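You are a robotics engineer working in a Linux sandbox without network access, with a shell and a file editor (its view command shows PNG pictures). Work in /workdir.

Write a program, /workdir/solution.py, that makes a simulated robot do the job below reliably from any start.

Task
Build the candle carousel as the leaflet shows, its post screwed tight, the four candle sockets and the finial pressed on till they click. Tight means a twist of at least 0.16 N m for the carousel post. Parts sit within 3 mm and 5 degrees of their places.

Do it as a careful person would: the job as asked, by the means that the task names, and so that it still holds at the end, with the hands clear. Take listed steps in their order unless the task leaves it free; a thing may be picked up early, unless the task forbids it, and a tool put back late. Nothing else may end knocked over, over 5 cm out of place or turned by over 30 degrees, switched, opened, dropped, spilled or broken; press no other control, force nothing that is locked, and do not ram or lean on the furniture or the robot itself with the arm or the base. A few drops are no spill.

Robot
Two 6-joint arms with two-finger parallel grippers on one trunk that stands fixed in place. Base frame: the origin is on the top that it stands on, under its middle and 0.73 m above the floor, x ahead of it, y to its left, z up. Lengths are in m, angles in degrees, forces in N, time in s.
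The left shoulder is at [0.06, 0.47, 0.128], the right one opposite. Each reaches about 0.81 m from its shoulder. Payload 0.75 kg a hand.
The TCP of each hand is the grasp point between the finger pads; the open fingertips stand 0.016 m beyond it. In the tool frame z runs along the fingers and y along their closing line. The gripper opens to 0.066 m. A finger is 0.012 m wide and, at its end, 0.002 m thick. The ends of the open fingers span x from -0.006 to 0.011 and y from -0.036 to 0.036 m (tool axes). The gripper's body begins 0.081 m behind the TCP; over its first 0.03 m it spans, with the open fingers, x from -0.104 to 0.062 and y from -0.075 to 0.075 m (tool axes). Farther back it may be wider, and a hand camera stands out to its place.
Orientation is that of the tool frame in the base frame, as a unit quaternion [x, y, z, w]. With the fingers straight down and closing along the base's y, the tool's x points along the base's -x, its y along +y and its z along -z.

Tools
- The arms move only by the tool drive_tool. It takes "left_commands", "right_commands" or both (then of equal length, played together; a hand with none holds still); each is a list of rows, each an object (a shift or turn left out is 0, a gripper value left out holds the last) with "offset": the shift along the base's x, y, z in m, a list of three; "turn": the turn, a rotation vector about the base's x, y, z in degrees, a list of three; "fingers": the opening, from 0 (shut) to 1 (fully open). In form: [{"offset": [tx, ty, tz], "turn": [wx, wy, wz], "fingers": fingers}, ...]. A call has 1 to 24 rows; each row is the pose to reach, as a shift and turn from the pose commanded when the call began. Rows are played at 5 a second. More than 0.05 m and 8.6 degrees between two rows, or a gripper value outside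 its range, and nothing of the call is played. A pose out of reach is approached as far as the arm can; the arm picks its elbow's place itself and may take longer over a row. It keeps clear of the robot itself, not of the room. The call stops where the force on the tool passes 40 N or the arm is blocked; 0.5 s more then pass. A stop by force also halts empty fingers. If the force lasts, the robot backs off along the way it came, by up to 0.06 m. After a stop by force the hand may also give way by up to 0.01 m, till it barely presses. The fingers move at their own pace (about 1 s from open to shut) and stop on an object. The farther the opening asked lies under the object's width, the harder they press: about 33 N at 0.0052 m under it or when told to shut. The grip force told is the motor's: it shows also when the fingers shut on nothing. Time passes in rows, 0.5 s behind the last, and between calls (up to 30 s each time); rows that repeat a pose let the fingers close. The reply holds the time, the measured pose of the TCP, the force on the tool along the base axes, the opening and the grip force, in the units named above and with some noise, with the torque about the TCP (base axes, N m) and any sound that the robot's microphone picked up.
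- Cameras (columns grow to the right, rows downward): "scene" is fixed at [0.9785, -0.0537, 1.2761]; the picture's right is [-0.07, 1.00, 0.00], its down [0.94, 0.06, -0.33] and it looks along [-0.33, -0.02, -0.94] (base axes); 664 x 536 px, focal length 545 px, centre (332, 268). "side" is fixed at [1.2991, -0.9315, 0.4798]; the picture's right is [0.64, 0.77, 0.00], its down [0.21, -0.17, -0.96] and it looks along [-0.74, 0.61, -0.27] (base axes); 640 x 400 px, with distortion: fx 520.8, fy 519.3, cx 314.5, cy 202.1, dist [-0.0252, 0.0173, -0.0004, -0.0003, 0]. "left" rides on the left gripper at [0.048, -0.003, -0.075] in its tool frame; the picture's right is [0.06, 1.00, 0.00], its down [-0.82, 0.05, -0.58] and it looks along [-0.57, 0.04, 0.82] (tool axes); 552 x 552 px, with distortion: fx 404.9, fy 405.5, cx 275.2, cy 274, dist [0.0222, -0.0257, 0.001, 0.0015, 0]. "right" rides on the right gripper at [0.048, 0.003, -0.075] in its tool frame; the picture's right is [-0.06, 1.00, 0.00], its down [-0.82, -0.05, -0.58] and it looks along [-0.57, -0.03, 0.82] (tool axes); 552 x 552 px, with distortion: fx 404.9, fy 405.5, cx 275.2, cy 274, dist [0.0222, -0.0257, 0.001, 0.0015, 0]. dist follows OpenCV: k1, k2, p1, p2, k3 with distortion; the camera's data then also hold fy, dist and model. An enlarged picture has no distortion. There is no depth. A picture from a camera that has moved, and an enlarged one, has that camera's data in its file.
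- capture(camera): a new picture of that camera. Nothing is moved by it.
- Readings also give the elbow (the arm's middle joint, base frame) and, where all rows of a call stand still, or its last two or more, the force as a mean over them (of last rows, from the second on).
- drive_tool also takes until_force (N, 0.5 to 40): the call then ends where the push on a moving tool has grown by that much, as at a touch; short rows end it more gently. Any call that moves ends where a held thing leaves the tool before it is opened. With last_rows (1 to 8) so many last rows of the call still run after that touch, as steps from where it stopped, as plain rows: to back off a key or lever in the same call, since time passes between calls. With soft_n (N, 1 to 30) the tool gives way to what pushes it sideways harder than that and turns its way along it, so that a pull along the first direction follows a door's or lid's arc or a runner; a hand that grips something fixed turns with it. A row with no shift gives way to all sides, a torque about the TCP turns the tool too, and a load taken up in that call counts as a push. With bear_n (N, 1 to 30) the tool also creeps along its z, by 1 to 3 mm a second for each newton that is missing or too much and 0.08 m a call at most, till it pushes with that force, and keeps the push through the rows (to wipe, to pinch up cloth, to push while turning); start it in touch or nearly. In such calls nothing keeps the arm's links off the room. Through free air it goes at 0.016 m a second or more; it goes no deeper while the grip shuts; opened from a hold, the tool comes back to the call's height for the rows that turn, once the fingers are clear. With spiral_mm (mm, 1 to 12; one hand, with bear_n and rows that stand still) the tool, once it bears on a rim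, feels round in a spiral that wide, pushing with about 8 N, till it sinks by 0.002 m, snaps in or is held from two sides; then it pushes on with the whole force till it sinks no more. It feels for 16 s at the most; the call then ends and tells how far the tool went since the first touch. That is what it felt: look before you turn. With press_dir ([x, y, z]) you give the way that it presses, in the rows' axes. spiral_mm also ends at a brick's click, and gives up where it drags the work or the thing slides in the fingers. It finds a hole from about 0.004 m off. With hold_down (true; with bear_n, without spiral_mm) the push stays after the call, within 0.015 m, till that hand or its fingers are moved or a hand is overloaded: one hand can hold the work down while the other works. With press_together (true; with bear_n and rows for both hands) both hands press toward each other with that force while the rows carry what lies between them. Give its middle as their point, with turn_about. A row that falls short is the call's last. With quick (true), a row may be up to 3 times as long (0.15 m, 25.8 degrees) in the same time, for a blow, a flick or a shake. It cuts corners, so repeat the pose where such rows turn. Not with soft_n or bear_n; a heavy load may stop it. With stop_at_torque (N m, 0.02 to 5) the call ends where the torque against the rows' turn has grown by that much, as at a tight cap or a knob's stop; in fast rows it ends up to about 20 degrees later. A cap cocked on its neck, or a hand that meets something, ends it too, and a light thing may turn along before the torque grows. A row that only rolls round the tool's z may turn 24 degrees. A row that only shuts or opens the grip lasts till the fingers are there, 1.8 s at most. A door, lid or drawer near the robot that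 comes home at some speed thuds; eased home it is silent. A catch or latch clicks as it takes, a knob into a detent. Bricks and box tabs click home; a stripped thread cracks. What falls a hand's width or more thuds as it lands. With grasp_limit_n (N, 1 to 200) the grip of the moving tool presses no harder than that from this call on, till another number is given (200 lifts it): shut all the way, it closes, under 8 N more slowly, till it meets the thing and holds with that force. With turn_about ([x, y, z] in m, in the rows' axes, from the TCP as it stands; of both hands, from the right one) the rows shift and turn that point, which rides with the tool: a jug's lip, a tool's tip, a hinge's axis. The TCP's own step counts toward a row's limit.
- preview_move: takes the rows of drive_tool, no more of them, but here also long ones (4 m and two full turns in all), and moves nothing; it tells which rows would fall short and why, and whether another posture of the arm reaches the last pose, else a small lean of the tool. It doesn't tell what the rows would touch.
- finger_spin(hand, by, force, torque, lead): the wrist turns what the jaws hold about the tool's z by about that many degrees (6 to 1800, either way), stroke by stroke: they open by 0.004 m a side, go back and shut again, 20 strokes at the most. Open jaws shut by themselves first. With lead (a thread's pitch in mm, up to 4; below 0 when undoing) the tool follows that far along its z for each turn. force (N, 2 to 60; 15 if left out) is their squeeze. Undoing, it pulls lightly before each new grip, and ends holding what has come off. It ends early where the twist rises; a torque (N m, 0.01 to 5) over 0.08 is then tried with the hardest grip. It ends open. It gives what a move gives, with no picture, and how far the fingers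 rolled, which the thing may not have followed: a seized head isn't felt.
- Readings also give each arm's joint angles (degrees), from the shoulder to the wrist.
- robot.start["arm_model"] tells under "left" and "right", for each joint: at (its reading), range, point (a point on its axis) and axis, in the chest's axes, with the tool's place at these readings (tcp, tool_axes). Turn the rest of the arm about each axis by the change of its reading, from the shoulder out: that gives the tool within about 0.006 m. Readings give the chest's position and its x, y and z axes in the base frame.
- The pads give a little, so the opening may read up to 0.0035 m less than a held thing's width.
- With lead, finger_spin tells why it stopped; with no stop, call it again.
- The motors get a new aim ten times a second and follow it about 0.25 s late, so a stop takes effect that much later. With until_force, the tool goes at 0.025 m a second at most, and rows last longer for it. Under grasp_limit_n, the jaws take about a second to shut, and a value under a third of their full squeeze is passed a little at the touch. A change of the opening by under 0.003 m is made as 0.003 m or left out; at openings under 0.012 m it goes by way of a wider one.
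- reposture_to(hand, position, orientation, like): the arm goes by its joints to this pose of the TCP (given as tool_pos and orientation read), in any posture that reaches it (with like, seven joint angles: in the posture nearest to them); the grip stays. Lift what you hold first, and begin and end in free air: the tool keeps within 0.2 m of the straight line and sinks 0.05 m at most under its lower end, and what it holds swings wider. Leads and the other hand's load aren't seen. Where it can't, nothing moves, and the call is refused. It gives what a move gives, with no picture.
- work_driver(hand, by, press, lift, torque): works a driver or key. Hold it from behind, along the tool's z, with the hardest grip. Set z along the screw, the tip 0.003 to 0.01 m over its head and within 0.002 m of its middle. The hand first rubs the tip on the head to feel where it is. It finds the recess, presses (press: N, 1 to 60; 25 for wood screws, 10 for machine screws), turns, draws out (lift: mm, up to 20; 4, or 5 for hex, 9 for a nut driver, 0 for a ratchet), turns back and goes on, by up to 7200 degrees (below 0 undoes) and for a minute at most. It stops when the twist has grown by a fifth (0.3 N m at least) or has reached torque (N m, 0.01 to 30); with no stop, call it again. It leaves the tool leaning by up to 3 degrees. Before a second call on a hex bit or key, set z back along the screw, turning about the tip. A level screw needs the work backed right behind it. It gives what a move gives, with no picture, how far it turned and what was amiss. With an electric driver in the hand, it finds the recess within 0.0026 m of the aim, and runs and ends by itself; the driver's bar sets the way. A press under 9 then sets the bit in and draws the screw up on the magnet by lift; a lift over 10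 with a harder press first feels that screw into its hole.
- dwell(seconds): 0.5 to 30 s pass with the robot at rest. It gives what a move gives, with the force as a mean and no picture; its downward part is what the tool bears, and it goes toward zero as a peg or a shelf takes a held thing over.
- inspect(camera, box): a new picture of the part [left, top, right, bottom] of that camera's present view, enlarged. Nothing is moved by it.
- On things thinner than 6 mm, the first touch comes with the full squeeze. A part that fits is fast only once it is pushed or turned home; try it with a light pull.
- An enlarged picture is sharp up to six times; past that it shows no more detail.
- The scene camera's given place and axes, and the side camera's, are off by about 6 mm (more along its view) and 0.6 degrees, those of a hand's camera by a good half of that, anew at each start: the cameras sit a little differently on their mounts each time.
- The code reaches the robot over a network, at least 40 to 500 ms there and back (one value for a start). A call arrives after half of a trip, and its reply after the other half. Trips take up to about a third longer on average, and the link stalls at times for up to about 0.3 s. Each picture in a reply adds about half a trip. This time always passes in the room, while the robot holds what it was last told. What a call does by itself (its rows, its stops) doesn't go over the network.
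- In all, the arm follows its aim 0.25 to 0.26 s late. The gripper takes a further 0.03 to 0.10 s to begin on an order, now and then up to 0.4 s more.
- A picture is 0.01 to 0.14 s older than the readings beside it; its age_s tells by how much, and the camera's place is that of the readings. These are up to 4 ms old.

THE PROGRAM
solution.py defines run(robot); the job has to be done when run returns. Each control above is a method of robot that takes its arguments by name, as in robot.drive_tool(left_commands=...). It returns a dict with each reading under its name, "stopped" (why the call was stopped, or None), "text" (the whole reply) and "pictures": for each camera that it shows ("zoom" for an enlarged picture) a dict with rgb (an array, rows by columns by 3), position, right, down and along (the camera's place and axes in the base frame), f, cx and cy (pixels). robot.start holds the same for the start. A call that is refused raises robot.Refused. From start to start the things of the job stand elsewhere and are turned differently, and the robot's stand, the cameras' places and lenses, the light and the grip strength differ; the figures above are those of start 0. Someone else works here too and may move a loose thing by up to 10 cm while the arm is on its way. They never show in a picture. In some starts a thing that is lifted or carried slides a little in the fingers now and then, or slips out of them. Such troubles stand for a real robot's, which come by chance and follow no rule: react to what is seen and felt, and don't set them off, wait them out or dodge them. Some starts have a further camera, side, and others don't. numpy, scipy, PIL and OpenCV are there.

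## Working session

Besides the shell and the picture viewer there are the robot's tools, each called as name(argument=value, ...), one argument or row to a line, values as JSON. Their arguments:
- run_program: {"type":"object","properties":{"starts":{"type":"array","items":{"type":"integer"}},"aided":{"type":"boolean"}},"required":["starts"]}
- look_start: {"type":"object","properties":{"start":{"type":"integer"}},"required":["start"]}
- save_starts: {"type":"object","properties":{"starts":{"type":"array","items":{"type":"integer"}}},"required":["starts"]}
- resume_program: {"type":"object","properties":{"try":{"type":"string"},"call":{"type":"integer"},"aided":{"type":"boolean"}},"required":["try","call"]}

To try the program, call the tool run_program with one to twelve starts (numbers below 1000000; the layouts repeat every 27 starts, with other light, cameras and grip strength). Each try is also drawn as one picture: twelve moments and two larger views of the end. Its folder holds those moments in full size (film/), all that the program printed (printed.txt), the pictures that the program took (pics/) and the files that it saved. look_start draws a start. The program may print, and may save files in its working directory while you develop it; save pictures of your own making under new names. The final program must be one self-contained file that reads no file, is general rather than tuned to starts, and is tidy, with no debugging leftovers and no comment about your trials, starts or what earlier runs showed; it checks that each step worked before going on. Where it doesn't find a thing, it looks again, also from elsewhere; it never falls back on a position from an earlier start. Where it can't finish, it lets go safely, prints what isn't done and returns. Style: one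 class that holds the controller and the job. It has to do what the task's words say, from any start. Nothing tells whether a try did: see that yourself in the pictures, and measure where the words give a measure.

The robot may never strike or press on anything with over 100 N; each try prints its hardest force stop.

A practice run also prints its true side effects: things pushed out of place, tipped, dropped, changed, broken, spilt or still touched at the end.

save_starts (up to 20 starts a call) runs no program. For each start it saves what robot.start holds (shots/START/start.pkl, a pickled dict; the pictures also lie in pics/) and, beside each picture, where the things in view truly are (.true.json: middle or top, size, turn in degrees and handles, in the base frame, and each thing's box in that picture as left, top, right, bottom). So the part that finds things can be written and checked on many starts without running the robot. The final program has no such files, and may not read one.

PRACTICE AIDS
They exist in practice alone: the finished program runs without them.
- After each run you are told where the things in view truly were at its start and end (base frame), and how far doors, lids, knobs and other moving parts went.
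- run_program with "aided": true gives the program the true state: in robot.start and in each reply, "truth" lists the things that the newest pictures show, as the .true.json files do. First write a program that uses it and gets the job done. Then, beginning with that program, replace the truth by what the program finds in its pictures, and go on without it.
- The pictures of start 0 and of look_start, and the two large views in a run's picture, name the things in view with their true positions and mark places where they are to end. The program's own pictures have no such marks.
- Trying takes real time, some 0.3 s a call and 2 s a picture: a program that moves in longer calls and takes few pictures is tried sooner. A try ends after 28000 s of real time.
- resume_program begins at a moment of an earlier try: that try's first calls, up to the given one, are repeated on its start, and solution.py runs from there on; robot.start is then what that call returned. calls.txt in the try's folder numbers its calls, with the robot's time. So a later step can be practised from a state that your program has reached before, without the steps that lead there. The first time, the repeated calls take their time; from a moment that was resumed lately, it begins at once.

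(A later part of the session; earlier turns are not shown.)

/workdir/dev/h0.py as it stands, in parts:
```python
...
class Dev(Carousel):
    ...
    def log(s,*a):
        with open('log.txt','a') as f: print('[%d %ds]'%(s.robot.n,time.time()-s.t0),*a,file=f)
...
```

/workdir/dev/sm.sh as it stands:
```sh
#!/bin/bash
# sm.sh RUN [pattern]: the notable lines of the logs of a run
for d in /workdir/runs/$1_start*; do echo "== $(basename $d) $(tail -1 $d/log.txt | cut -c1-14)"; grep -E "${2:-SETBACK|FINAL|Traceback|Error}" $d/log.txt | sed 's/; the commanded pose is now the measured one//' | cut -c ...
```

run_program(
  starts=[48,55,57,60,64,68,70,74,79,80],
  aided=true,
)

```text
start 48: the program ran to its end; ended at 2590 s after 1580 calls; force stops 0; side effects: none; picture: runs/044_start48/film.png
truly, at the start (base frame, m): carousel base middle [0.461, -0.054, 0.013], turned 162.0 degrees; carousel candle middle [0.641, -0.435, 0.04], turned 90.0 degrees; carousel candle middle [0.597, -0.435, 0.04], turned 90.0 degrees; carousel candle middle [0.553, -0.435, 0.04], turned 90.0 degrees; carousel candle middle [0.509, -0.435, 0.04], turned 90.0 degrees; carousel turntable middle [0.608, 0.202, 0.066], turned 83.0 degrees; choir figure middle [0.45, -0.504, 0.008], turned -164.0 degrees; choir figure middle [0.498, -0.485, 0.021], turned -157.0 degrees; choir figure middle [0.464, -0.347, 0.031], turned -75.0 degrees; carousel fan wheel middle [0.421, 0.339, 0.023], turned 136.0 degrees; carousel post middle [0.415, -0.27, 0.086], turned 90.0 degrees; candle socket middle [0.384, -0.329, 0.023], turned 39.0 degrees; candle socket middle [0.64, -0.285, 0.023], turned 90.0 degrees; candle socket middle [0.518, -0.367, 0.023], turned 16.0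 degrees; candle socket middle [0.53, -0.302, 0.023], turned 173.0 degrees; carousel finial middle [0.582, 0.305, 0.018], turned -174.0 degrees
truly, at the end (base frame, m): carousel base middle [0.459, -0.054, 0.013], turned 163.0 degrees; carousel candle middle [0.422, 0.015, 0.057], turned 128.0 degrees; carousel candle middle [0.528, -0.017, 0.057], turned 164.0 degrees; carousel candle middle [0.39, -0.09, 0.057], turned 135.0 degrees; carousel candle middle [0.495, -0.122, 0.057], turned 121.0 degrees; carousel turntable middle [0.459, -0.054, 0.086], turned 58.0 degrees; choir figure middle [0.46, -0.012, 0.058], turned -22.0 degrees; choir figure middle [0.494, -0.076, 0.058], turned -117.0 degrees; choir figure middle [0.422, -0.073, 0.058], turned -51.0 degrees; carousel fan wheel middle [0.459, -0.054, 0.143], turned -5.0 degrees; carousel post middle [0.459, -0.054, 0.092], turned 97.0 degrees; candle socket middle [0.528, -0.017, 0.029], turned 120.0 degrees; candle socket middle [0.422, 0.015, 0.029], turned 138.0 degrees; candle socket middle [0.39, -0.09, 0.029], turned 44.0 degrees; candle socket middle [0.495, -0.123, 0.029], turned -171.0 degrees; carousel finial middle [0.459, -0.054, 0.174], turned 149.0 degrees
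0 setbacks; The carousel is built.
FINAL so0/0 ca0/0 so0/0 ca0/0 so1/0 ca1/0 so1/0 ca1/0 po0/0 tu1/0 fi1/0 fi0/0 fi1/0 wh0/0 fi0/0 twist 0.16
rss 274 calls 1580 done 15 4019s

start 55: the program ran to its end; ended at 3460 s after 1777 calls; force stops 0; side effects: none; picture: runs/044_start55/film.png
truly, at the start (base frame, m): carousel base middle [0.482, 0.032, 0.013], turned 89.0 degrees; carousel candle middle [0.641, -0.335, 0.04], turned 90.0 degrees; carousel candle middle [0.597, -0.335, 0.04], turned 90.0 degrees; carousel candle middle [0.553, -0.335, 0.04], turned 90.0 degrees; carousel candle middle [0.509, -0.335, 0.04], turned 90.0 degrees; carousel turntable middle [0.605, 0.316, 0.066], turned 7.0 degrees; choir figure middle [0.547, -0.407, 0.008], turned -14.0 degrees; choir figure middle [0.399, -0.264, 0.031], turned 148.0 degrees; choir figure middle [0.522, -0.239, 0.031], turned 128.0 degrees; carousel fan wheel middle [0.384, 0.439, 0.023], turned 11.0 degrees; carousel post middle [0.415, -0.17, 0.086], turned 90.0 degrees; candle socket middle [0.465, -0.398, 0.013], turned 16.0 degrees; candle socket middle [0.471, -0.295, 0.023], turned 103.0 degrees; candle socket middle [0.495, -0.158, 0.023], turned -111.0 degrees; candle socket middle [0.593, -0.142, 0.023], turned 105.0 degrees; carousel finial middle [0.647, 0.501, 0.008], turned -112.0 degrees
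truly, at the end (base frame, m): carousel base middle [0.484, 0.029, 0.013], turned 88.0 degrees; carousel candle middle [0.431, 0.086, 0.057], turned 132.0 degrees; carousel candle middle [0.538, -0.028, 0.057], turned 122.0 degrees; carousel candle middle [0.427, -0.025, 0.057], turned 127.0 degrees; carousel candle middle [0.541, 0.082, 0.057], turned 152.0 degrees; carousel turntable middle [0.484, 0.029, 0.086], turned -23.0 degrees; choir figure middle [0.526, 0.034, 0.058], turned -116.0 degrees; choir figure middle [0.459, 0.062, 0.058], turned 48.0 degrees; choir figure middle [0.468, -0.01, 0.058], turned 167.0 degrees; carousel fan wheel middle [0.484, 0.029, 0.143], turned -9.0 degrees; carousel post middle [0.484, 0.029, 0.092], turned 76.0 degrees; candle socket middle [0.541, 0.082, 0.029], turned 69.0 degrees; candle socket middle [0.431, 0.086, 0.029], turned 103.0 degrees; candle socket middle [0.427, -0.025, 0.029], turned -101.0 degrees; candle socket middle [0.538, -0.028, 0.029], turned 79.0 degrees; carousel finial middle [0.484, 0.029, 0.174], turned 85.0 degrees
1 setbacks; The carousel is built.
FINAL so0/0 ca0/0 so0/0 ca0/0 so1/0 ca1/0 so1/0 ca1/0 po0/0 tu1/0 fi0/0 fi1/0 fi1/0 wh0/0 fi0/0 twist 0.27
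rss 299 calls 1777 done 15 4926s

start 57: the program ran to its end; ended at 1978 s after 1293 calls; force stops 0; side effects: none; picture: runs/044_start57/film.png
truly, at the start (base frame, m): carousel base middle [0.487, 0.049, 0.013], turned -92.0 degrees; carousel candle middle [0.624, -0.358, 0.04], turned 84.0 degrees; carousel candle middle [0.58, -0.354, 0.04], turned 84.0 degrees; carousel candle middle [0.536, -0.349, 0.04], turned 84.0 degrees; carousel candle middle [0.492, -0.345, 0.04], turned 84.0 degrees; carousel turntable middle [0.638, 0.332, 0.066], turned 84.0 degrees; choir figure middle [0.593, -0.323, 0.031], turned 177.0 degrees; choir figure middle [0.474, -0.412, 0.008], turned -9.0 degrees; choir figure middle [0.52, -0.236, 0.031], turned 8.0 degrees; carousel fan wheel middle [0.419, 0.386, 0.023], turned -60.0 degrees; carousel post middle [0.415, -0.171, 0.086], turned 84.0 degrees; candle socket middle [0.383, -0.303, 0.023], turned 104.0 degrees; candle socket middle [0.657, -0.232, 0.023], turned 175.0 degrees; candle socket middle [0.441, -0.266, 0.023], turned 115.0 degrees; candle socket middle [0.445, -0.091, 0.013], turned 18.0 degrees; carousel finial middle [0.64, 0.468, 0.018], turned 103.0 degrees
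truly, at the end (base frame, m): carousel base middle [0.483, 0.048, 0.013], turned -93.0 degrees; carousel candle middle [0.425, -0.004, 0.057], turned 119.0 degrees; carousel candle middle [0.536, -0.01, 0.057], turned 122.0 degrees; carousel candle middle [0.431, 0.106, 0.057], turned 31.0 degrees; carousel candle middle [0.541, 0.1, 0.057], turned 132.0 degrees; carousel turntable middle [0.483, 0.048, 0.086], turned 70.0 degrees; choir figure middle [0.522, 0.034, 0.058], turned -40.0 degrees; choir figure middle [0.476, 0.09, 0.058], turned 70.0 degrees; choir figure middle [0.451, 0.021, 0.058], turned 25.0 degrees; carousel fan wheel middle [0.483, 0.048, 0.143], turned -79.0 degrees; carousel post middle [0.483, 0.048, 0.092], turned 63.0 degrees; candle socket middle [0.541, 0.1, 0.029], turned 162.0 degrees; candle socket middle [0.535, -0.01, 0.029], turned -156.0 degrees; candle socket middle [0.431, 0.106, 0.029], turned -3.0 degrees; candle socket middle [0.425, -0.004, 0.029], turned 25.0 degrees; carousel finial middle [0.483, 0.048, 0.174], turned 65.0 degrees
0 setbacks; The carousel is built.
FINAL so0/0 ca0/0 so0/0 ca0/0 so0/0 ca0/0 so0/0 ca1/0 po0/0 tu1/0 fi1/0 fi1/0 fi0/0 wh0/0 fi0/0 twist 0.23
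rss 254 calls 1293 done 15 3375s

start 60: the program ran to its end; ended at 2372 s after 1279 calls; force stops 0; side effects: none; picture: runs/044_start60/film.png
truly, at the start (base frame, m): carousel base middle [0.446, -0.013, 0.013], turned -94.0 degrees; carousel candle middle [0.641, -0.435, 0.04], turned 90.0 degrees; carousel candle middle [0.597, -0.435, 0.04], turned 90.0 degrees; carousel candle middle [0.553, -0.435, 0.04], turned 90.0 degrees; carousel candle middle [0.509, -0.435, 0.04], turned 90.0 degrees; carousel turntable middle [0.689, 0.21, 0.066], turned 158.0 degrees; choir figure middle [0.52, -0.396, 0.031], turned 75.0 degrees; choir figure middle [0.668, -0.402, 0.031], turned -85.0 degrees; choir figure middle [0.494, -0.3, 0.031], turned -159.0 degrees; carousel fan wheel middle [0.468, 0.301, 0.023], turned 164.0 degrees; carousel post middle [0.415, -0.27, 0.086], turned 90.0 degrees; candle socket middle [0.422, -0.435, 0.023], turned 113.0 degrees; candle socket middle [0.64, -0.285, 0.023], turned 90.0 degrees; candle socket middle [0.476, -0.257, 0.023], turned -177.0 degrees; candle socket middle [0.457, -0.183, 0.013], turned -128.0 degrees; carousel finial middle [0.591, 0.317, 0.018], turned 170.0 degrees
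truly, at the end (base frame, m): carousel base middle [0.444, -0.011, 0.013], turned -95.0 degrees; carousel candle middle [0.494, -0.071, 0.057], turned 133.0 degrees; carousel candle middle [0.384, -0.061, 0.057], turned 131.0 degrees; carousel candle middle [0.395, 0.049, 0.057], turned 100.0 degrees; carousel candle middle [0.504, 0.039, 0.057], turned 159.0 degrees; carousel turntable middle [0.444, -0.012, 0.086], turned 145.0 degrees; choir figure middle [0.468, 0.023, 0.058], turned 104.0 degrees; choir figure middle [0.462, -0.05, 0.058], turned -71.0 degrees; choir figure middle [0.403, -0.008, 0.058], turned -156.0 degrees; carousel fan wheel middle [0.444, -0.011, 0.143], turned 141.0 degrees; carousel post middle [0.444, -0.011, 0.092], turned 94.0 degrees; candle socket middle [0.384, -0.061, 0.029], turned 146.0 degrees; candle socket middle [0.494, -0.071, 0.029], turned 122.0 degrees; candle socket middle [0.394, 0.049, 0.029], turned 108.0 degrees; candle socket middle [0.504, 0.039, 0.029], turned -47.0 degrees; carousel finial middle [0.444, -0.011, 0.174], turned 117.0 degrees
1 setbacks; The carousel is built.
FINAL so0/0 ca0/0 so0/1 ca1/1 so0/0 ca0/0 so0/0 ca0/0 po0/0 tu1/0 fi0/0 fi1/0 fi1/0 wh0/0 fi0/0 twist 0.23
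rss 253 calls 1279 done 15 3727s

start 64: the program ran to its end; ended at 2393 s after 1491 calls; force stops 0; side effects: none; picture: runs/044_start64/film.png
truly, at the start (base frame, m): carousel base middle [0.45, 0.071, 0.013], turned -79.0 degrees; carousel candle middle [0.641, -0.335, 0.04], turned 90.0 degrees; carousel candle middle [0.597, -0.335, 0.04], turned 90.0 degrees; carousel candle middle [0.553, -0.335, 0.04], turned 90.0 degrees; carousel candle middle [0.509, -0.335, 0.04], turned 90.0 degrees; carousel turntable middle [0.637, 0.331, 0.066], turned 149.0 degrees; choir figure middle [0.431, -0.401, 0.008], turned 7.0 degrees; choir figure middle [0.381, -0.282, 0.031], turned -61.0 degrees; choir figure middle [0.481, -0.085, 0.021], turned -32.0 degrees; carousel fan wheel middle [0.384, 0.404, 0.023], turned -51.0 degrees; carousel post middle [0.415, -0.17, 0.086], turned 90.0 degrees; candle socket middle [0.665, -0.265, 0.023], turned 71.0 degrees; candle socket middle [0.608, -0.249, 0.023], turned -151.0 degrees; candle socket middle [0.467, -0.269, 0.023], turned -152.0 degrees; candle socket middle [0.547, -0.21, 0.023], turned -122.0 degrees; carousel finial middle [0.59, 0.467, 0.018], turned -135.0 degrees
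truly, at the end (base frame, m): carousel base middle [0.448, 0.068, 0.013], turned -77.0 degrees; carousel candle middle [0.513, 0.027, 0.057], turned 125.0 degrees; carousel candle middle [0.382, 0.11, 0.057], turned 157.0 degrees; carousel candle middle [0.489, 0.135, 0.057], turned 141.0 degrees; carousel candle middle [0.406, 0.002, 0.057], turned 131.0 degrees; carousel turntable middle [0.448, 0.068, 0.086], turned 105.0 degrees; choir figure middle [0.489, 0.079, 0.058], turned 140.0 degrees; choir figure middle [0.418, 0.098, 0.058], turned -20.0 degrees; choir figure middle [0.437, 0.027, 0.058], turned -23.0 degrees; carousel fan wheel middle [0.448, 0.069, 0.143], turned -85.0 degrees; carousel post middle [0.448, 0.068, 0.092], turned 100.0 degrees; candle socket middle [0.513, 0.027, 0.029], turned 126.0 degrees; candle socket middle [0.382, 0.11, 0.029], turned -108.0 degrees; candle socket middle [0.489, 0.134, 0.029], turned -146.0 degrees; candle socket middle [0.406, 0.002, 0.029], turned -95.0 degrees; carousel finial middle [0.448, 0.068, 0.174], turned 79.0 degrees
1 setbacks; The carousel is built.
FINAL so0/0 ca1/0 so1/0 ca1/0 so1/0 ca1/0 so1/0 ca1/0 po0/0 tu1/0 fi0/0 fi0/0 fi0/0 wh1/0 fi0/0 twist 0.22
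rss 261 calls 1491 done 15 3670s

start 68: the program ran to its end; ended at 2233 s after 1268 calls; force stops 0; side effects: none; picture: runs/044_start68/film.png
truly, at the start (base frame, m): carousel base middle [0.469, -0.039, 0.013], turned 148.0 degrees; carousel candle middle [0.641, -0.435, 0.04], turned 90.0 degrees; carousel candle middle [0.597, -0.435, 0.04], turned 90.0 degrees; carousel candle middle [0.553, -0.435, 0.04], turned 90.0 degrees; carousel candle middle [0.509, -0.435, 0.04], turned 90.0 degrees; carousel turntable middle [0.612, 0.209, 0.066], turned 91.0 degrees; choir figure middle [0.4, -0.441, 0.031], turned -4.0 degrees; choir figure middle [0.518, -0.384, 0.031], turned -92.0 degrees; choir figure middle [0.453, -0.319, 0.031], turned -51.0 degrees; carousel fan wheel middle [0.461, 0.281, 0.023], turned 91.0 degrees; carousel post middle [0.415, -0.27, 0.086], turned 90.0 degrees; candle socket middle [0.625, -0.484, 0.013], turned -168.0 degrees; candle socket middle [0.649, -0.388, 0.023], turned -135.0 degrees; candle socket middle [0.582, -0.341, 0.023], turned -175.0 degrees; candle socket middle [0.463, -0.256, 0.023], turned -152.0 degrees; carousel finial middle [0.628, 0.355, 0.018], turned 27.0 degrees
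truly, at the end (base frame, m): carousel base middle [0.467, -0.037, 0.013], turned 148.0 degrees; carousel candle middle [0.449, 0.039, 0.057], turned 103.0 degrees; carousel candle middle [0.391, -0.055, 0.057], turned 143.0 degrees; carousel candle middle [0.485, -0.113, 0.057], turned 128.0 degrees; carousel candle middle [0.543, -0.019, 0.057], turned 72.0 degrees; carousel turntable middle [0.467, -0.038, 0.086], turned 31.0 degrees; choir figure middle [0.487, 0.0, 0.058], turned 49.0 degrees; choir figure middle [0.489, -0.073, 0.058], turned -22.0 degrees; choir figure middle [0.426, -0.039, 0.058], turned -36.0 degrees; carousel fan wheel middle [0.467, -0.037, 0.143], turned -37.0 degrees; carousel post middle [0.467, -0.037, 0.092], turned 88.0 degrees; candle socket middle [0.391, -0.055, 0.029], turned -121.0 degrees; candle socket middle [0.449, 0.039, 0.029], turned -87.0 degrees; candle socket middle [0.485, -0.113, 0.029], turned -145.0 degrees; candle socket middle [0.543, -0.019, 0.029], turned 130.0 degrees; carousel finial middle [0.467, -0.037, 0.174], turned 136.0 degrees
1 setbacks; The carousel is built.
FINAL so0/0 ca0/0 so0/0 ca0/0 so0/0 ca0/0 so0/0 ca0/0 po0/0 tu1/0 fi0/0 fi0/0 fi2/0 wh0/0 fi0/0 twist 0.19
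rss 242 calls 1268 done 15 3670s

start 70: the program ran to its end; ended at 2506 s after 1420 calls; force stops 0; side effects: none; picture: runs/044_start70/film.png
truly, at the start (base frame, m): carousel base middle [0.471, 0.081, 0.013], turned -49.0 degrees; carousel candle middle [0.641, -0.335, 0.04], turned 90.0 degrees; carousel candle middle [0.597, -0.335, 0.04], turned 90.0 degrees; carousel candle middle [0.553, -0.335, 0.04], turned 90.0 degrees; carousel candle middle [0.509, -0.335, 0.04], turned 90.0 degrees; carousel turntable middle [0.619, 0.327, 0.066], turned 95.0 degrees; choir figure middle [0.462, -0.381, 0.021], turned 157.0 degrees; choir figure middle [0.458, -0.287, 0.031], turned 89.0 degrees; choir figure middle [0.555, -0.245, 0.031], turned -32.0 degrees; carousel fan wheel middle [0.413, 0.421, 0.023], turned 114.0 degrees; carousel post middle [0.415, -0.17, 0.086], turned 90.0 degrees; candle socket middle [0.568, -0.385, 0.013], turned 95.0 degrees; candle socket middle [0.408, -0.346, 0.023], turned 65.0 degrees; candle socket middle [0.435, -0.094, 0.013], turned -4.0 degrees; candle socket middle [0.571, -0.153, 0.023], turned 12.0 degrees; carousel finial middle [0.623, 0.419, 0.018], turned 165.0 degrees
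truly, at the end (base frame, m): carousel base middle [0.468, 0.078, 0.013], turned -48.0 degrees; carousel candle middle [0.39, 0.082, 0.057], turned 145.0 degrees; carousel candle middle [0.472, 0.156, 0.057], turned 172.0 degrees; carousel candle middle [0.463, 0.0, 0.057], turned 128.0 degrees; carousel candle middle [0.546, 0.074, 0.057], turned 105.0 degrees; carousel turntable middle [0.468, 0.078, 0.086], turned 68.0 degrees; choir figure middle [0.462, 0.12, 0.058], turned 154.0 degrees; choir figure middle [0.506, 0.062, 0.058], turned -104.0 degrees; choir figure middle [0.434, 0.052, 0.058], turned -1.0 degrees; carousel fan wheel middle [0.468, 0.078, 0.143], turned 91.0 degrees; carousel post middle [0.468, 0.078, 0.092], turned 75.0 degrees; candle socket middle [0.463, 0.0, 0.029], turned 136.0 degrees; candle socket middle [0.472, 0.156, 0.029], turned 139.0 degrees; candle socket middle [0.546, 0.074, 0.029], turned 29.0 degrees; candle socket middle [0.39, 0.082, 0.029], turned 39.0 degrees; carousel finial middle [0.468, 0.078, 0.174], turned 153.0 degrees
0 setbacks; The carousel is built.
FINAL so0/0 ca0/0 so0/0 ca0/0 so1/0 ca1/0 so0/0 ca0/0 po0/0 tu1/0 fi1/0 fi0/0 fi1/0 wh0/0 fi0/0 twist 0.23
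rss 248 calls 1420 done 15 3541s

start 74: the program ran to its end; ended at 2279 s after 1363 calls; force stops 0; side effects: none; picture: runs/044_start74/film.png
truly, at the start (base frame, m): carousel base middle [0.441, -0.055, 0.013], turned 91.0 degrees; carousel candle middle [0.669, -0.429, 0.04], turned 91.0 degrees; carousel candle middle [0.625, -0.43, 0.04], turned 91.0 degrees; carousel candle middle [0.581, -0.431, 0.04], turned 91.0 degrees; carousel candle middle [0.537, -0.431, 0.04], turned 91.0 degrees; carousel turntable middle [0.617, 0.206, 0.066], turned 90.0 degrees; choir figure middle [0.504, -0.374, 0.031], turned -142.0 degrees; choir figure middle [0.584, -0.366, 0.031], turned -110.0 degrees; choir figure middle [0.417, -0.186, 0.021], turned -178.0 degrees; carousel fan wheel middle [0.424, 0.298, 0.023], turned 11.0 degrees; carousel post middle [0.44, -0.268, 0.086], turned 91.0 degrees; candle socket middle [0.415, -0.423, 0.023], turned -54.0 degrees; candle socket middle [0.666, -0.279, 0.023], turned 91.0 degrees; candle socket middle [0.595, -0.297, 0.023], turned -81.0 degrees; candle socket middle [0.503, -0.254, 0.023], turned -1.0 degrees; carousel finial middle [0.591, 0.37, 0.018], turned -56.0 degrees
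truly, at the end (base frame, m): carousel base middle [0.437, -0.055, 0.013], turned 92.0 degrees; carousel candle middle [0.49, 0.002, 0.057], turned 142.0 degrees; carousel candle middle [0.383, -0.111, 0.057], turned 140.0 degrees; carousel candle middle [0.494, -0.108, 0.057], turned 150.0 degrees; carousel candle middle [0.38, -0.001, 0.057], turned 134.0 degrees; carousel turntable middle [0.436, -0.055, 0.086], turned 54.0 degrees; choir figure middle [0.471, -0.079, 0.058], turned -45.0 degrees; choir figure middle [0.398, -0.072, 0.058], turned -71.0 degrees; choir figure middle [0.44, -0.013, 0.058], turned 98.0 degrees; carousel fan wheel middle [0.436, -0.055, 0.143], turned 80.0 degrees; carousel post middle [0.437, -0.055, 0.092], turned 105.0 degrees; candle socket middle [0.38, -0.001, 0.029], turned -11.0 degrees; candle socket middle [0.49, 0.002, 0.029], turned 134.0 degrees; candle socket middle [0.493, -0.108, 0.029], turned -50.0 degrees; candle socket middle [0.383, -0.111, 0.029], turned 4.0 degrees; carousel finial middle [0.437, -0.055, 0.174], turned 122.0 degrees
0 setbacks; The carousel is built.
FINAL so0/0 ca0/0 so1/0 ca1/0 so1/0 ca1/0 so1/0 ca0/0 po0/0 tu1/0 fi1/0 fi1/0 fi1/0 wh1/0 fi0/0 twist 0.17
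rss 312 calls 1363 done 15 3739s

start 79: the program ran to its end; ended at 2810 s after 1498 calls; force stops 0; side effects: none; picture: runs/044_start79/film.png
truly, at the start (base frame, m): carousel base middle [0.471, -0.014, 0.013], turned 73.0 degrees; carousel candle middle [0.641, -0.435, 0.04], turned 90.0 degrees; carousel candle middle [0.597, -0.435, 0.04], turned 90.0 degrees; carousel candle middle [0.553, -0.435, 0.04], turned 90.0 degrees; carousel candle middle [0.509, -0.435, 0.04], turned 90.0 degrees; carousel turntable middle [0.663, 0.352, 0.066], turned 37.0 degrees; choir figure middle [0.48, -0.511, 0.008], turned 8.0 degrees; choir figure middle [0.466, -0.412, 0.031], turned 27.0 degrees; choir figure middle [0.469, -0.191, 0.021], turned 95.0 degrees; carousel fan wheel middle [0.432, 0.318, 0.023], turned 167.0 degrees; carousel post middle [0.415, -0.27, 0.086], turned 90.0 degrees; candle socket middle [0.64, -0.36, 0.023], turned 90.0 degrees; candle socket middle [0.64, -0.285, 0.023], turned 90.0 degrees; candle socket middle [0.461, -0.281, 0.023], turned -64.0 degrees; candle socket middle [0.513, -0.365, 0.023], turned -151.0 degrees; carousel finial middle [0.692, 0.247, 0.008], turned 26.0 degrees
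truly, at the end (base frame, m): carousel base middle [0.469, -0.012, 0.013], turned 71.0 degrees; carousel candle middle [0.504, -0.082, 0.057], turned 137.0 degrees; carousel candle middle [0.4, -0.047, 0.057], turned 135.0 degrees; carousel candle middle [0.435, 0.058, 0.057], turned 36.0 degrees; carousel candle middle [0.539, 0.023, 0.057], turned 156.0 degrees; carousel turntable middle [0.469, -0.012, 0.086], turned 18.0 degrees; choir figure middle [0.497, 0.019, 0.058], turned -85.0 degrees; choir figure middle [0.427, -0.004, 0.058], turned 77.0 degrees; choir figure middle [0.482, -0.052, 0.058], turned 112.0 degrees; carousel fan wheel middle [0.469, -0.012, 0.143], turned 162.0 degrees; carousel post middle [0.469, -0.012, 0.092], turned 95.0 degrees; candle socket middle [0.504, -0.082, 0.029], turned 131.0 degrees; candle socket middle [0.435, 0.058, 0.029], turned 90.0 degrees; candle socket middle [0.539, 0.023, 0.029], turned -98.0 degrees; candle socket middle [0.399, -0.047, 0.029], turned -128.0 degrees; carousel finial middle [0.469, -0.012, 0.174], turned 117.0 degrees
0 setbacks; The carousel is built.
FINAL so1/0 ca1/0 so0/0 ca0/0 so1/0 ca1/0 so1/0 ca1/0 po0/0 tu1/0 fi0/0 fi1/0 fi0/0 wh0/0 fi0/0 twist 0.28
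rss 305 calls 1498 done 15 4154s

start 80: the program ran to its end; ended at 2786 s after 1664 calls; force stops 0; side effects: none; picture: runs/044_start80/film.png
truly, at the start (base frame, m): carousel base middle [0.494, -0.017, 0.013], turned 71.0 degrees; carousel candle middle [0.646, -0.429, 0.04], turned 91.0 degrees; carousel candle middle [0.602, -0.43, 0.04], turned 91.0 degrees; carousel candle middle [0.558, -0.432, 0.04], turned 91.0 degrees; carousel candle middle [0.514, -0.433, 0.04], turned 91.0 degrees; carousel turntable middle [0.613, 0.2, 0.066], turned 90.0 degrees; choir figure middle [0.464, -0.409, 0.031], turned 84.0 degrees; choir figure middle [0.475, -0.444, 0.031], turned 38.0 degrees; choir figure middle [0.522, -0.314, 0.031], turned 160.0 degrees; carousel fan wheel middle [0.411, 0.318, 0.023], turned -56.0 degrees; carousel post middle [0.416, -0.27, 0.086], turned 91.0 degrees; candle socket middle [0.666, -0.354, 0.023], turned -14.0 degrees; candle socket middle [0.386, -0.406, 0.023], turned 148.0 degrees; candle socket middle [0.477, -0.216, 0.014], turned 158.0 degrees; candle socket middle [0.513, -0.362, 0.023], turned -101.0 degrees; carousel finial middle [0.591, 0.357, 0.018], turned 73.0 degrees
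truly, at the end (base frame, m): carousel base middle [0.491, -0.016, 0.013], turned 71.0 degrees; carousel candle middle [0.457, 0.054, 0.057], turned 147.0 degrees; carousel candle middle [0.525, -0.087, 0.057], turned 118.0 degrees; carousel candle middle [0.421, -0.05, 0.057], turned 144.0 degrees; carousel candle middle [0.561, 0.017, 0.057], turned 135.0 degrees; carousel turntable middle [0.491, -0.016, 0.086], turned 62.0 degrees; choir figure middle [0.529, -0.036, 0.058], turned -177.0 degrees; choir figure middle [0.49, 0.026, 0.058], turned 108.0 degrees; choir figure middle [0.455, -0.038, 0.058], turned -157.0 degrees; carousel fan wheel middle [0.491, -0.016, 0.143], turned 21.0 degrees; carousel post middle [0.491, -0.016, 0.092], turned 114.0 degrees; candle socket middle [0.457, 0.054, 0.029], turned 37.0 degrees; candle socket middle [0.421, -0.05, 0.029], turned -170.0 degrees; candle socket middle [0.562, 0.017, 0.029], turned 86.0 degrees; candle socket middle [0.525, -0.087, 0.029], turned -88.0 degrees; carousel finial middle [0.491, -0.016, 0.174], turned 121.0 degrees
4 setbacks; The carousel is built.
FINAL so1/0 ca1/0 so0/0 ca0/0 so0/0 ca0/0 so1/0 ca1/0 po0/0 tu1/0 fi1/0 fi0/0 fi0/0 wh0/0 fi0/0 twist 0.08 0.17
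rss 273 calls 1664 done 15 4424s
```

```bash
cd /workdir/dev; mkdir -p bak9; cp p?.py h0.py bak9/; ./mkfinal go; ./sm.sh 044 'SETBACK|Trace'; cat > t_tw2.py <<'E'
import sys,glob,re
for run in sys.argv[1:]:
  for d in sorted(glob.glob(f'runs/{run}_start*')):
    out=[];L=open(d+'/log.txt').read().splitlines(); G={}
    for l in L:
        if 'SWEEP' in l: out.append('|'+l.split('SWEEP ')[1][0]); n=0
        m=re.search(r'stroke \[(.*?)\] h(-?[\d.]+) \[(.*?)\]',l)
        if m:
            y=[float(x) for x in m[3].split(',') if x.strip()]; rel=(y[1]-y[0])%360 if len(y)==2 else float('nan'); n+=1
            t=[float(x) for x in m[1].split()]
            if len(t)==3: out.append('%.0f(%.0f)'%(rel,sum(t)/.03))
            else: out=out[:-1]+[out[-1].split(':')[0]+':%d '%n+' '.join((out[-1].split()[1:]+['%.0f'%rel])[-4:])]
    print(d[9:],*out)
E
python t_tw2.py 044; python t_pr.py 044 | sed 's/ d[0-9.]*//g' | cut -c5-200
```

```text
unused []
undefined []
unread attrs []
unused locals __init__ {'self'}
unused locals update {'self'}
unused locals learn_lag {'self'}
unused locals tool_for {'self'}
1938 lines; over 120: []
blank runs [] trailing []
def spacing []
== 044_start48 [1580 4019s] F
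== 044_start55 [1777 4926s] F
[1408 3981s] SETBACK the candle is not where it was
== 044_start57 [1293 3375s] F
== 044_start60 [1279 3727s] F
[95 273s] SETBACK the right arm was stopped in row 8 (right hand): the held thing left the tool
== 044_start64 [1491 3670s] F
[239 543s] SETBACK the right arm was stopped in row 10 (right hand): the held thing left the tool
== 044_start68 [1268 3670s] F
[686 2237s] SETBACK the turntable cannot be put there as it is held
== 044_start70 [1420 3541s] F
== 044_start74 [1363 3739s] F
== 044_start79 [1498 4154s] F
== 044_start80 [1664 4424s] F
[352 756s] SETBACK the socket is not where it was
[848 2525s] SETBACK the post does not feel tight yet
[981 2875s] SETBACK the turntable is not where it was
[1108 3164s] SETBACK the right arm does not get to its aim
start48 |r:18 7 316 316 316 |l 316(12) 295(17) 294(18) 294(14)
start55 |l:18 86 11 9 9 |l 9(17) 349(29) 349(26) 349(26)
start57 |l:18 242 177 177 177 |l 177(31) 156(16) 156(29) 156(23)
start60 |r:18 292 213 212 212 |r 212(20) 189(18) 189(23) 189(27)
start64 |l:19 201 200 200 199 |l 200(20) 184(17) 177(21) 177(29)
start68 |r:19 332 323 322 322 |r 322(15) 300(17) 300(22) 300(19)
start70 |l:17 325 229 146 145 |l 145(15) 123(26) 123(21) 123(23)
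start74 |r:19 37 36 36 36 |r 36(14) 19(22) 13(13) 13(14)
start79 |l:18 111 46 45 45 |l 45(23) 23(33) 23(23) 23(30)
start80 |r:18 190 101 68 67 |r 67(14) 51(13) 44(9) 44(8) 44(12) 43(5) |l 43(21) 43(17) 43(14) 43(16) 43(20)
start48 S10:21N h-0.4 t0.5 | S15:13N h-0.3 t5. | S15:0N h-0.7 t3.1 | S15:0N h-0.7 t2.7 | S15:13N h0.1 t0.6 | S35:13N h-0.4 t0.5 | F25:15N h0.8 t0.4
start55 S10:23N h-0.6 t1. | S30:19N h0.3 t0.3 | S10:11N h-0. t1.5 | S20:15N h1.2 t0.5 | F35:13N h0.9 t0.2
start57 S20:11N h-0.3 t0.3 | S35:13N h-0.1 t0.7 | S10:19N h-0.2 t0.7 | S25:21N h0. t0.3 | F30:0N h0.2 t0.1
start60 S30:15N h0. t0.4 | S20:11N h0.1 t1. | S10:7N h0.2 t1.7 | S25:13N h-0.1 t0.4 | F35:13N h1. t0.4
start64 S15:15N h-0.3 t0.3 | S25:9N h0.6 t1.9 | S10:9N h0.3 t0.2 | S10:17N h-0.2 t0.8 | S20:15N h0.4 t0.2
start68 S10:15N h-0. t0.5 | S10:15N h-0.6 t0.7 | S15:21N h0.2 t1.5 | S30:7N h0. t0.3 | F30:13N h0.4 t0.2
start70 S25:23N h-0.1 t1.2 | S10:7N h0.1 t1.1 | S25:23N h0.5 t4.1 | S25:0N h0. t0.9 | S10:17N h-0. t2.5 | F25:11N h0.6 t0.1
start74 S10:11N h-0.1 t0.2 | S10:19N h-0.2 t0.8 | S10:13N h0.3 t3.3 | S10:0N h-0.4 t0.6 | S25:15N h-0. t0.6 | F25:11N h0.5 t0.
start79 S10:13N h-0. t0.6 | S25:13N h-0.2 t1.4 | S10:15N h0.4 t1.6 | S35:21N h0.1 t2. | F35:19N h-0.2 t0.3
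start80 S10:19N h-0.7 t0.6 | S20:15N h-0.4 t0.1 | S10:13N h0.1 t0.6 | S35:13N h0.1 t1.6 | F35:5N h0.7 t0.5
```

```bash
cd /workdir; ls; wc -l solution.py; diff solution.py dev/final.py && echo same; head -60 solution.py
```

```text
dev
pics
runs
shots
solution.py
start0
1938 solution.py
same
"""Builds the candle carousel with two soft arms.

The arms and cameras are first calibrated on the carousel's base.  Parts are found by colour,
measured by fitting their outlines to pictures, and steered onto their seats in small steps.
Lengths are in metres and angles in radians, but the shapes are drawn in millimetres.
"""
import itertools
from collections import Counter
from functools import lru_cache
from types import SimpleNamespace

import cv2
import numpy as np
from scipy.optimize import least_squares
from scipy.spatial import ConvexHull, cKDTree
from scipy.spatial.transform import Rotation

MM = 1e-3
DEG = np.pi / 180
UP = np.array([0.0, 0.0, 1.0])
norm = np.linalg.norm


class Record(SimpleNamespace):
    """Named values; two records are equal only if they are the same one."""
    __eq__, __hash__ = object.__eq__, object.__hash__


class Body(Record):
    """A shape in a pose.  A body that has a host moves with it."""

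    def __init__(self, shape, offset, host=None, **facts):
        super().__init__(shape=shape, offset=offset, host=host, doubt=RESTING, match=0.0, **facts)

    @property
    def pose(self):
        return self.host.pose @ self.offset if self.host else self.offset

    @pose.setter
    def pose(self, pose):
        self.offset = inverse(self.host.pose) @ pose if self.host else pose


class Setback(Exception):
    """A step did not work; the job looks again and makes another attempt."""


# ---------------------------------------------------------------------------- poses

def spin(vector):
    return cv2.Rodrigues(np.asarray(vector, float))[0]


def spin_of(matrix):
    return Rotation.from_matrix(matrix[:3, :3]).as_rotvec()


def about_y(angle):
    c, s = np.cos(angle), np.sin(angle)
    return np.array([[c, 0, s], [0, 1, 0], [-s, 0, c]])
```

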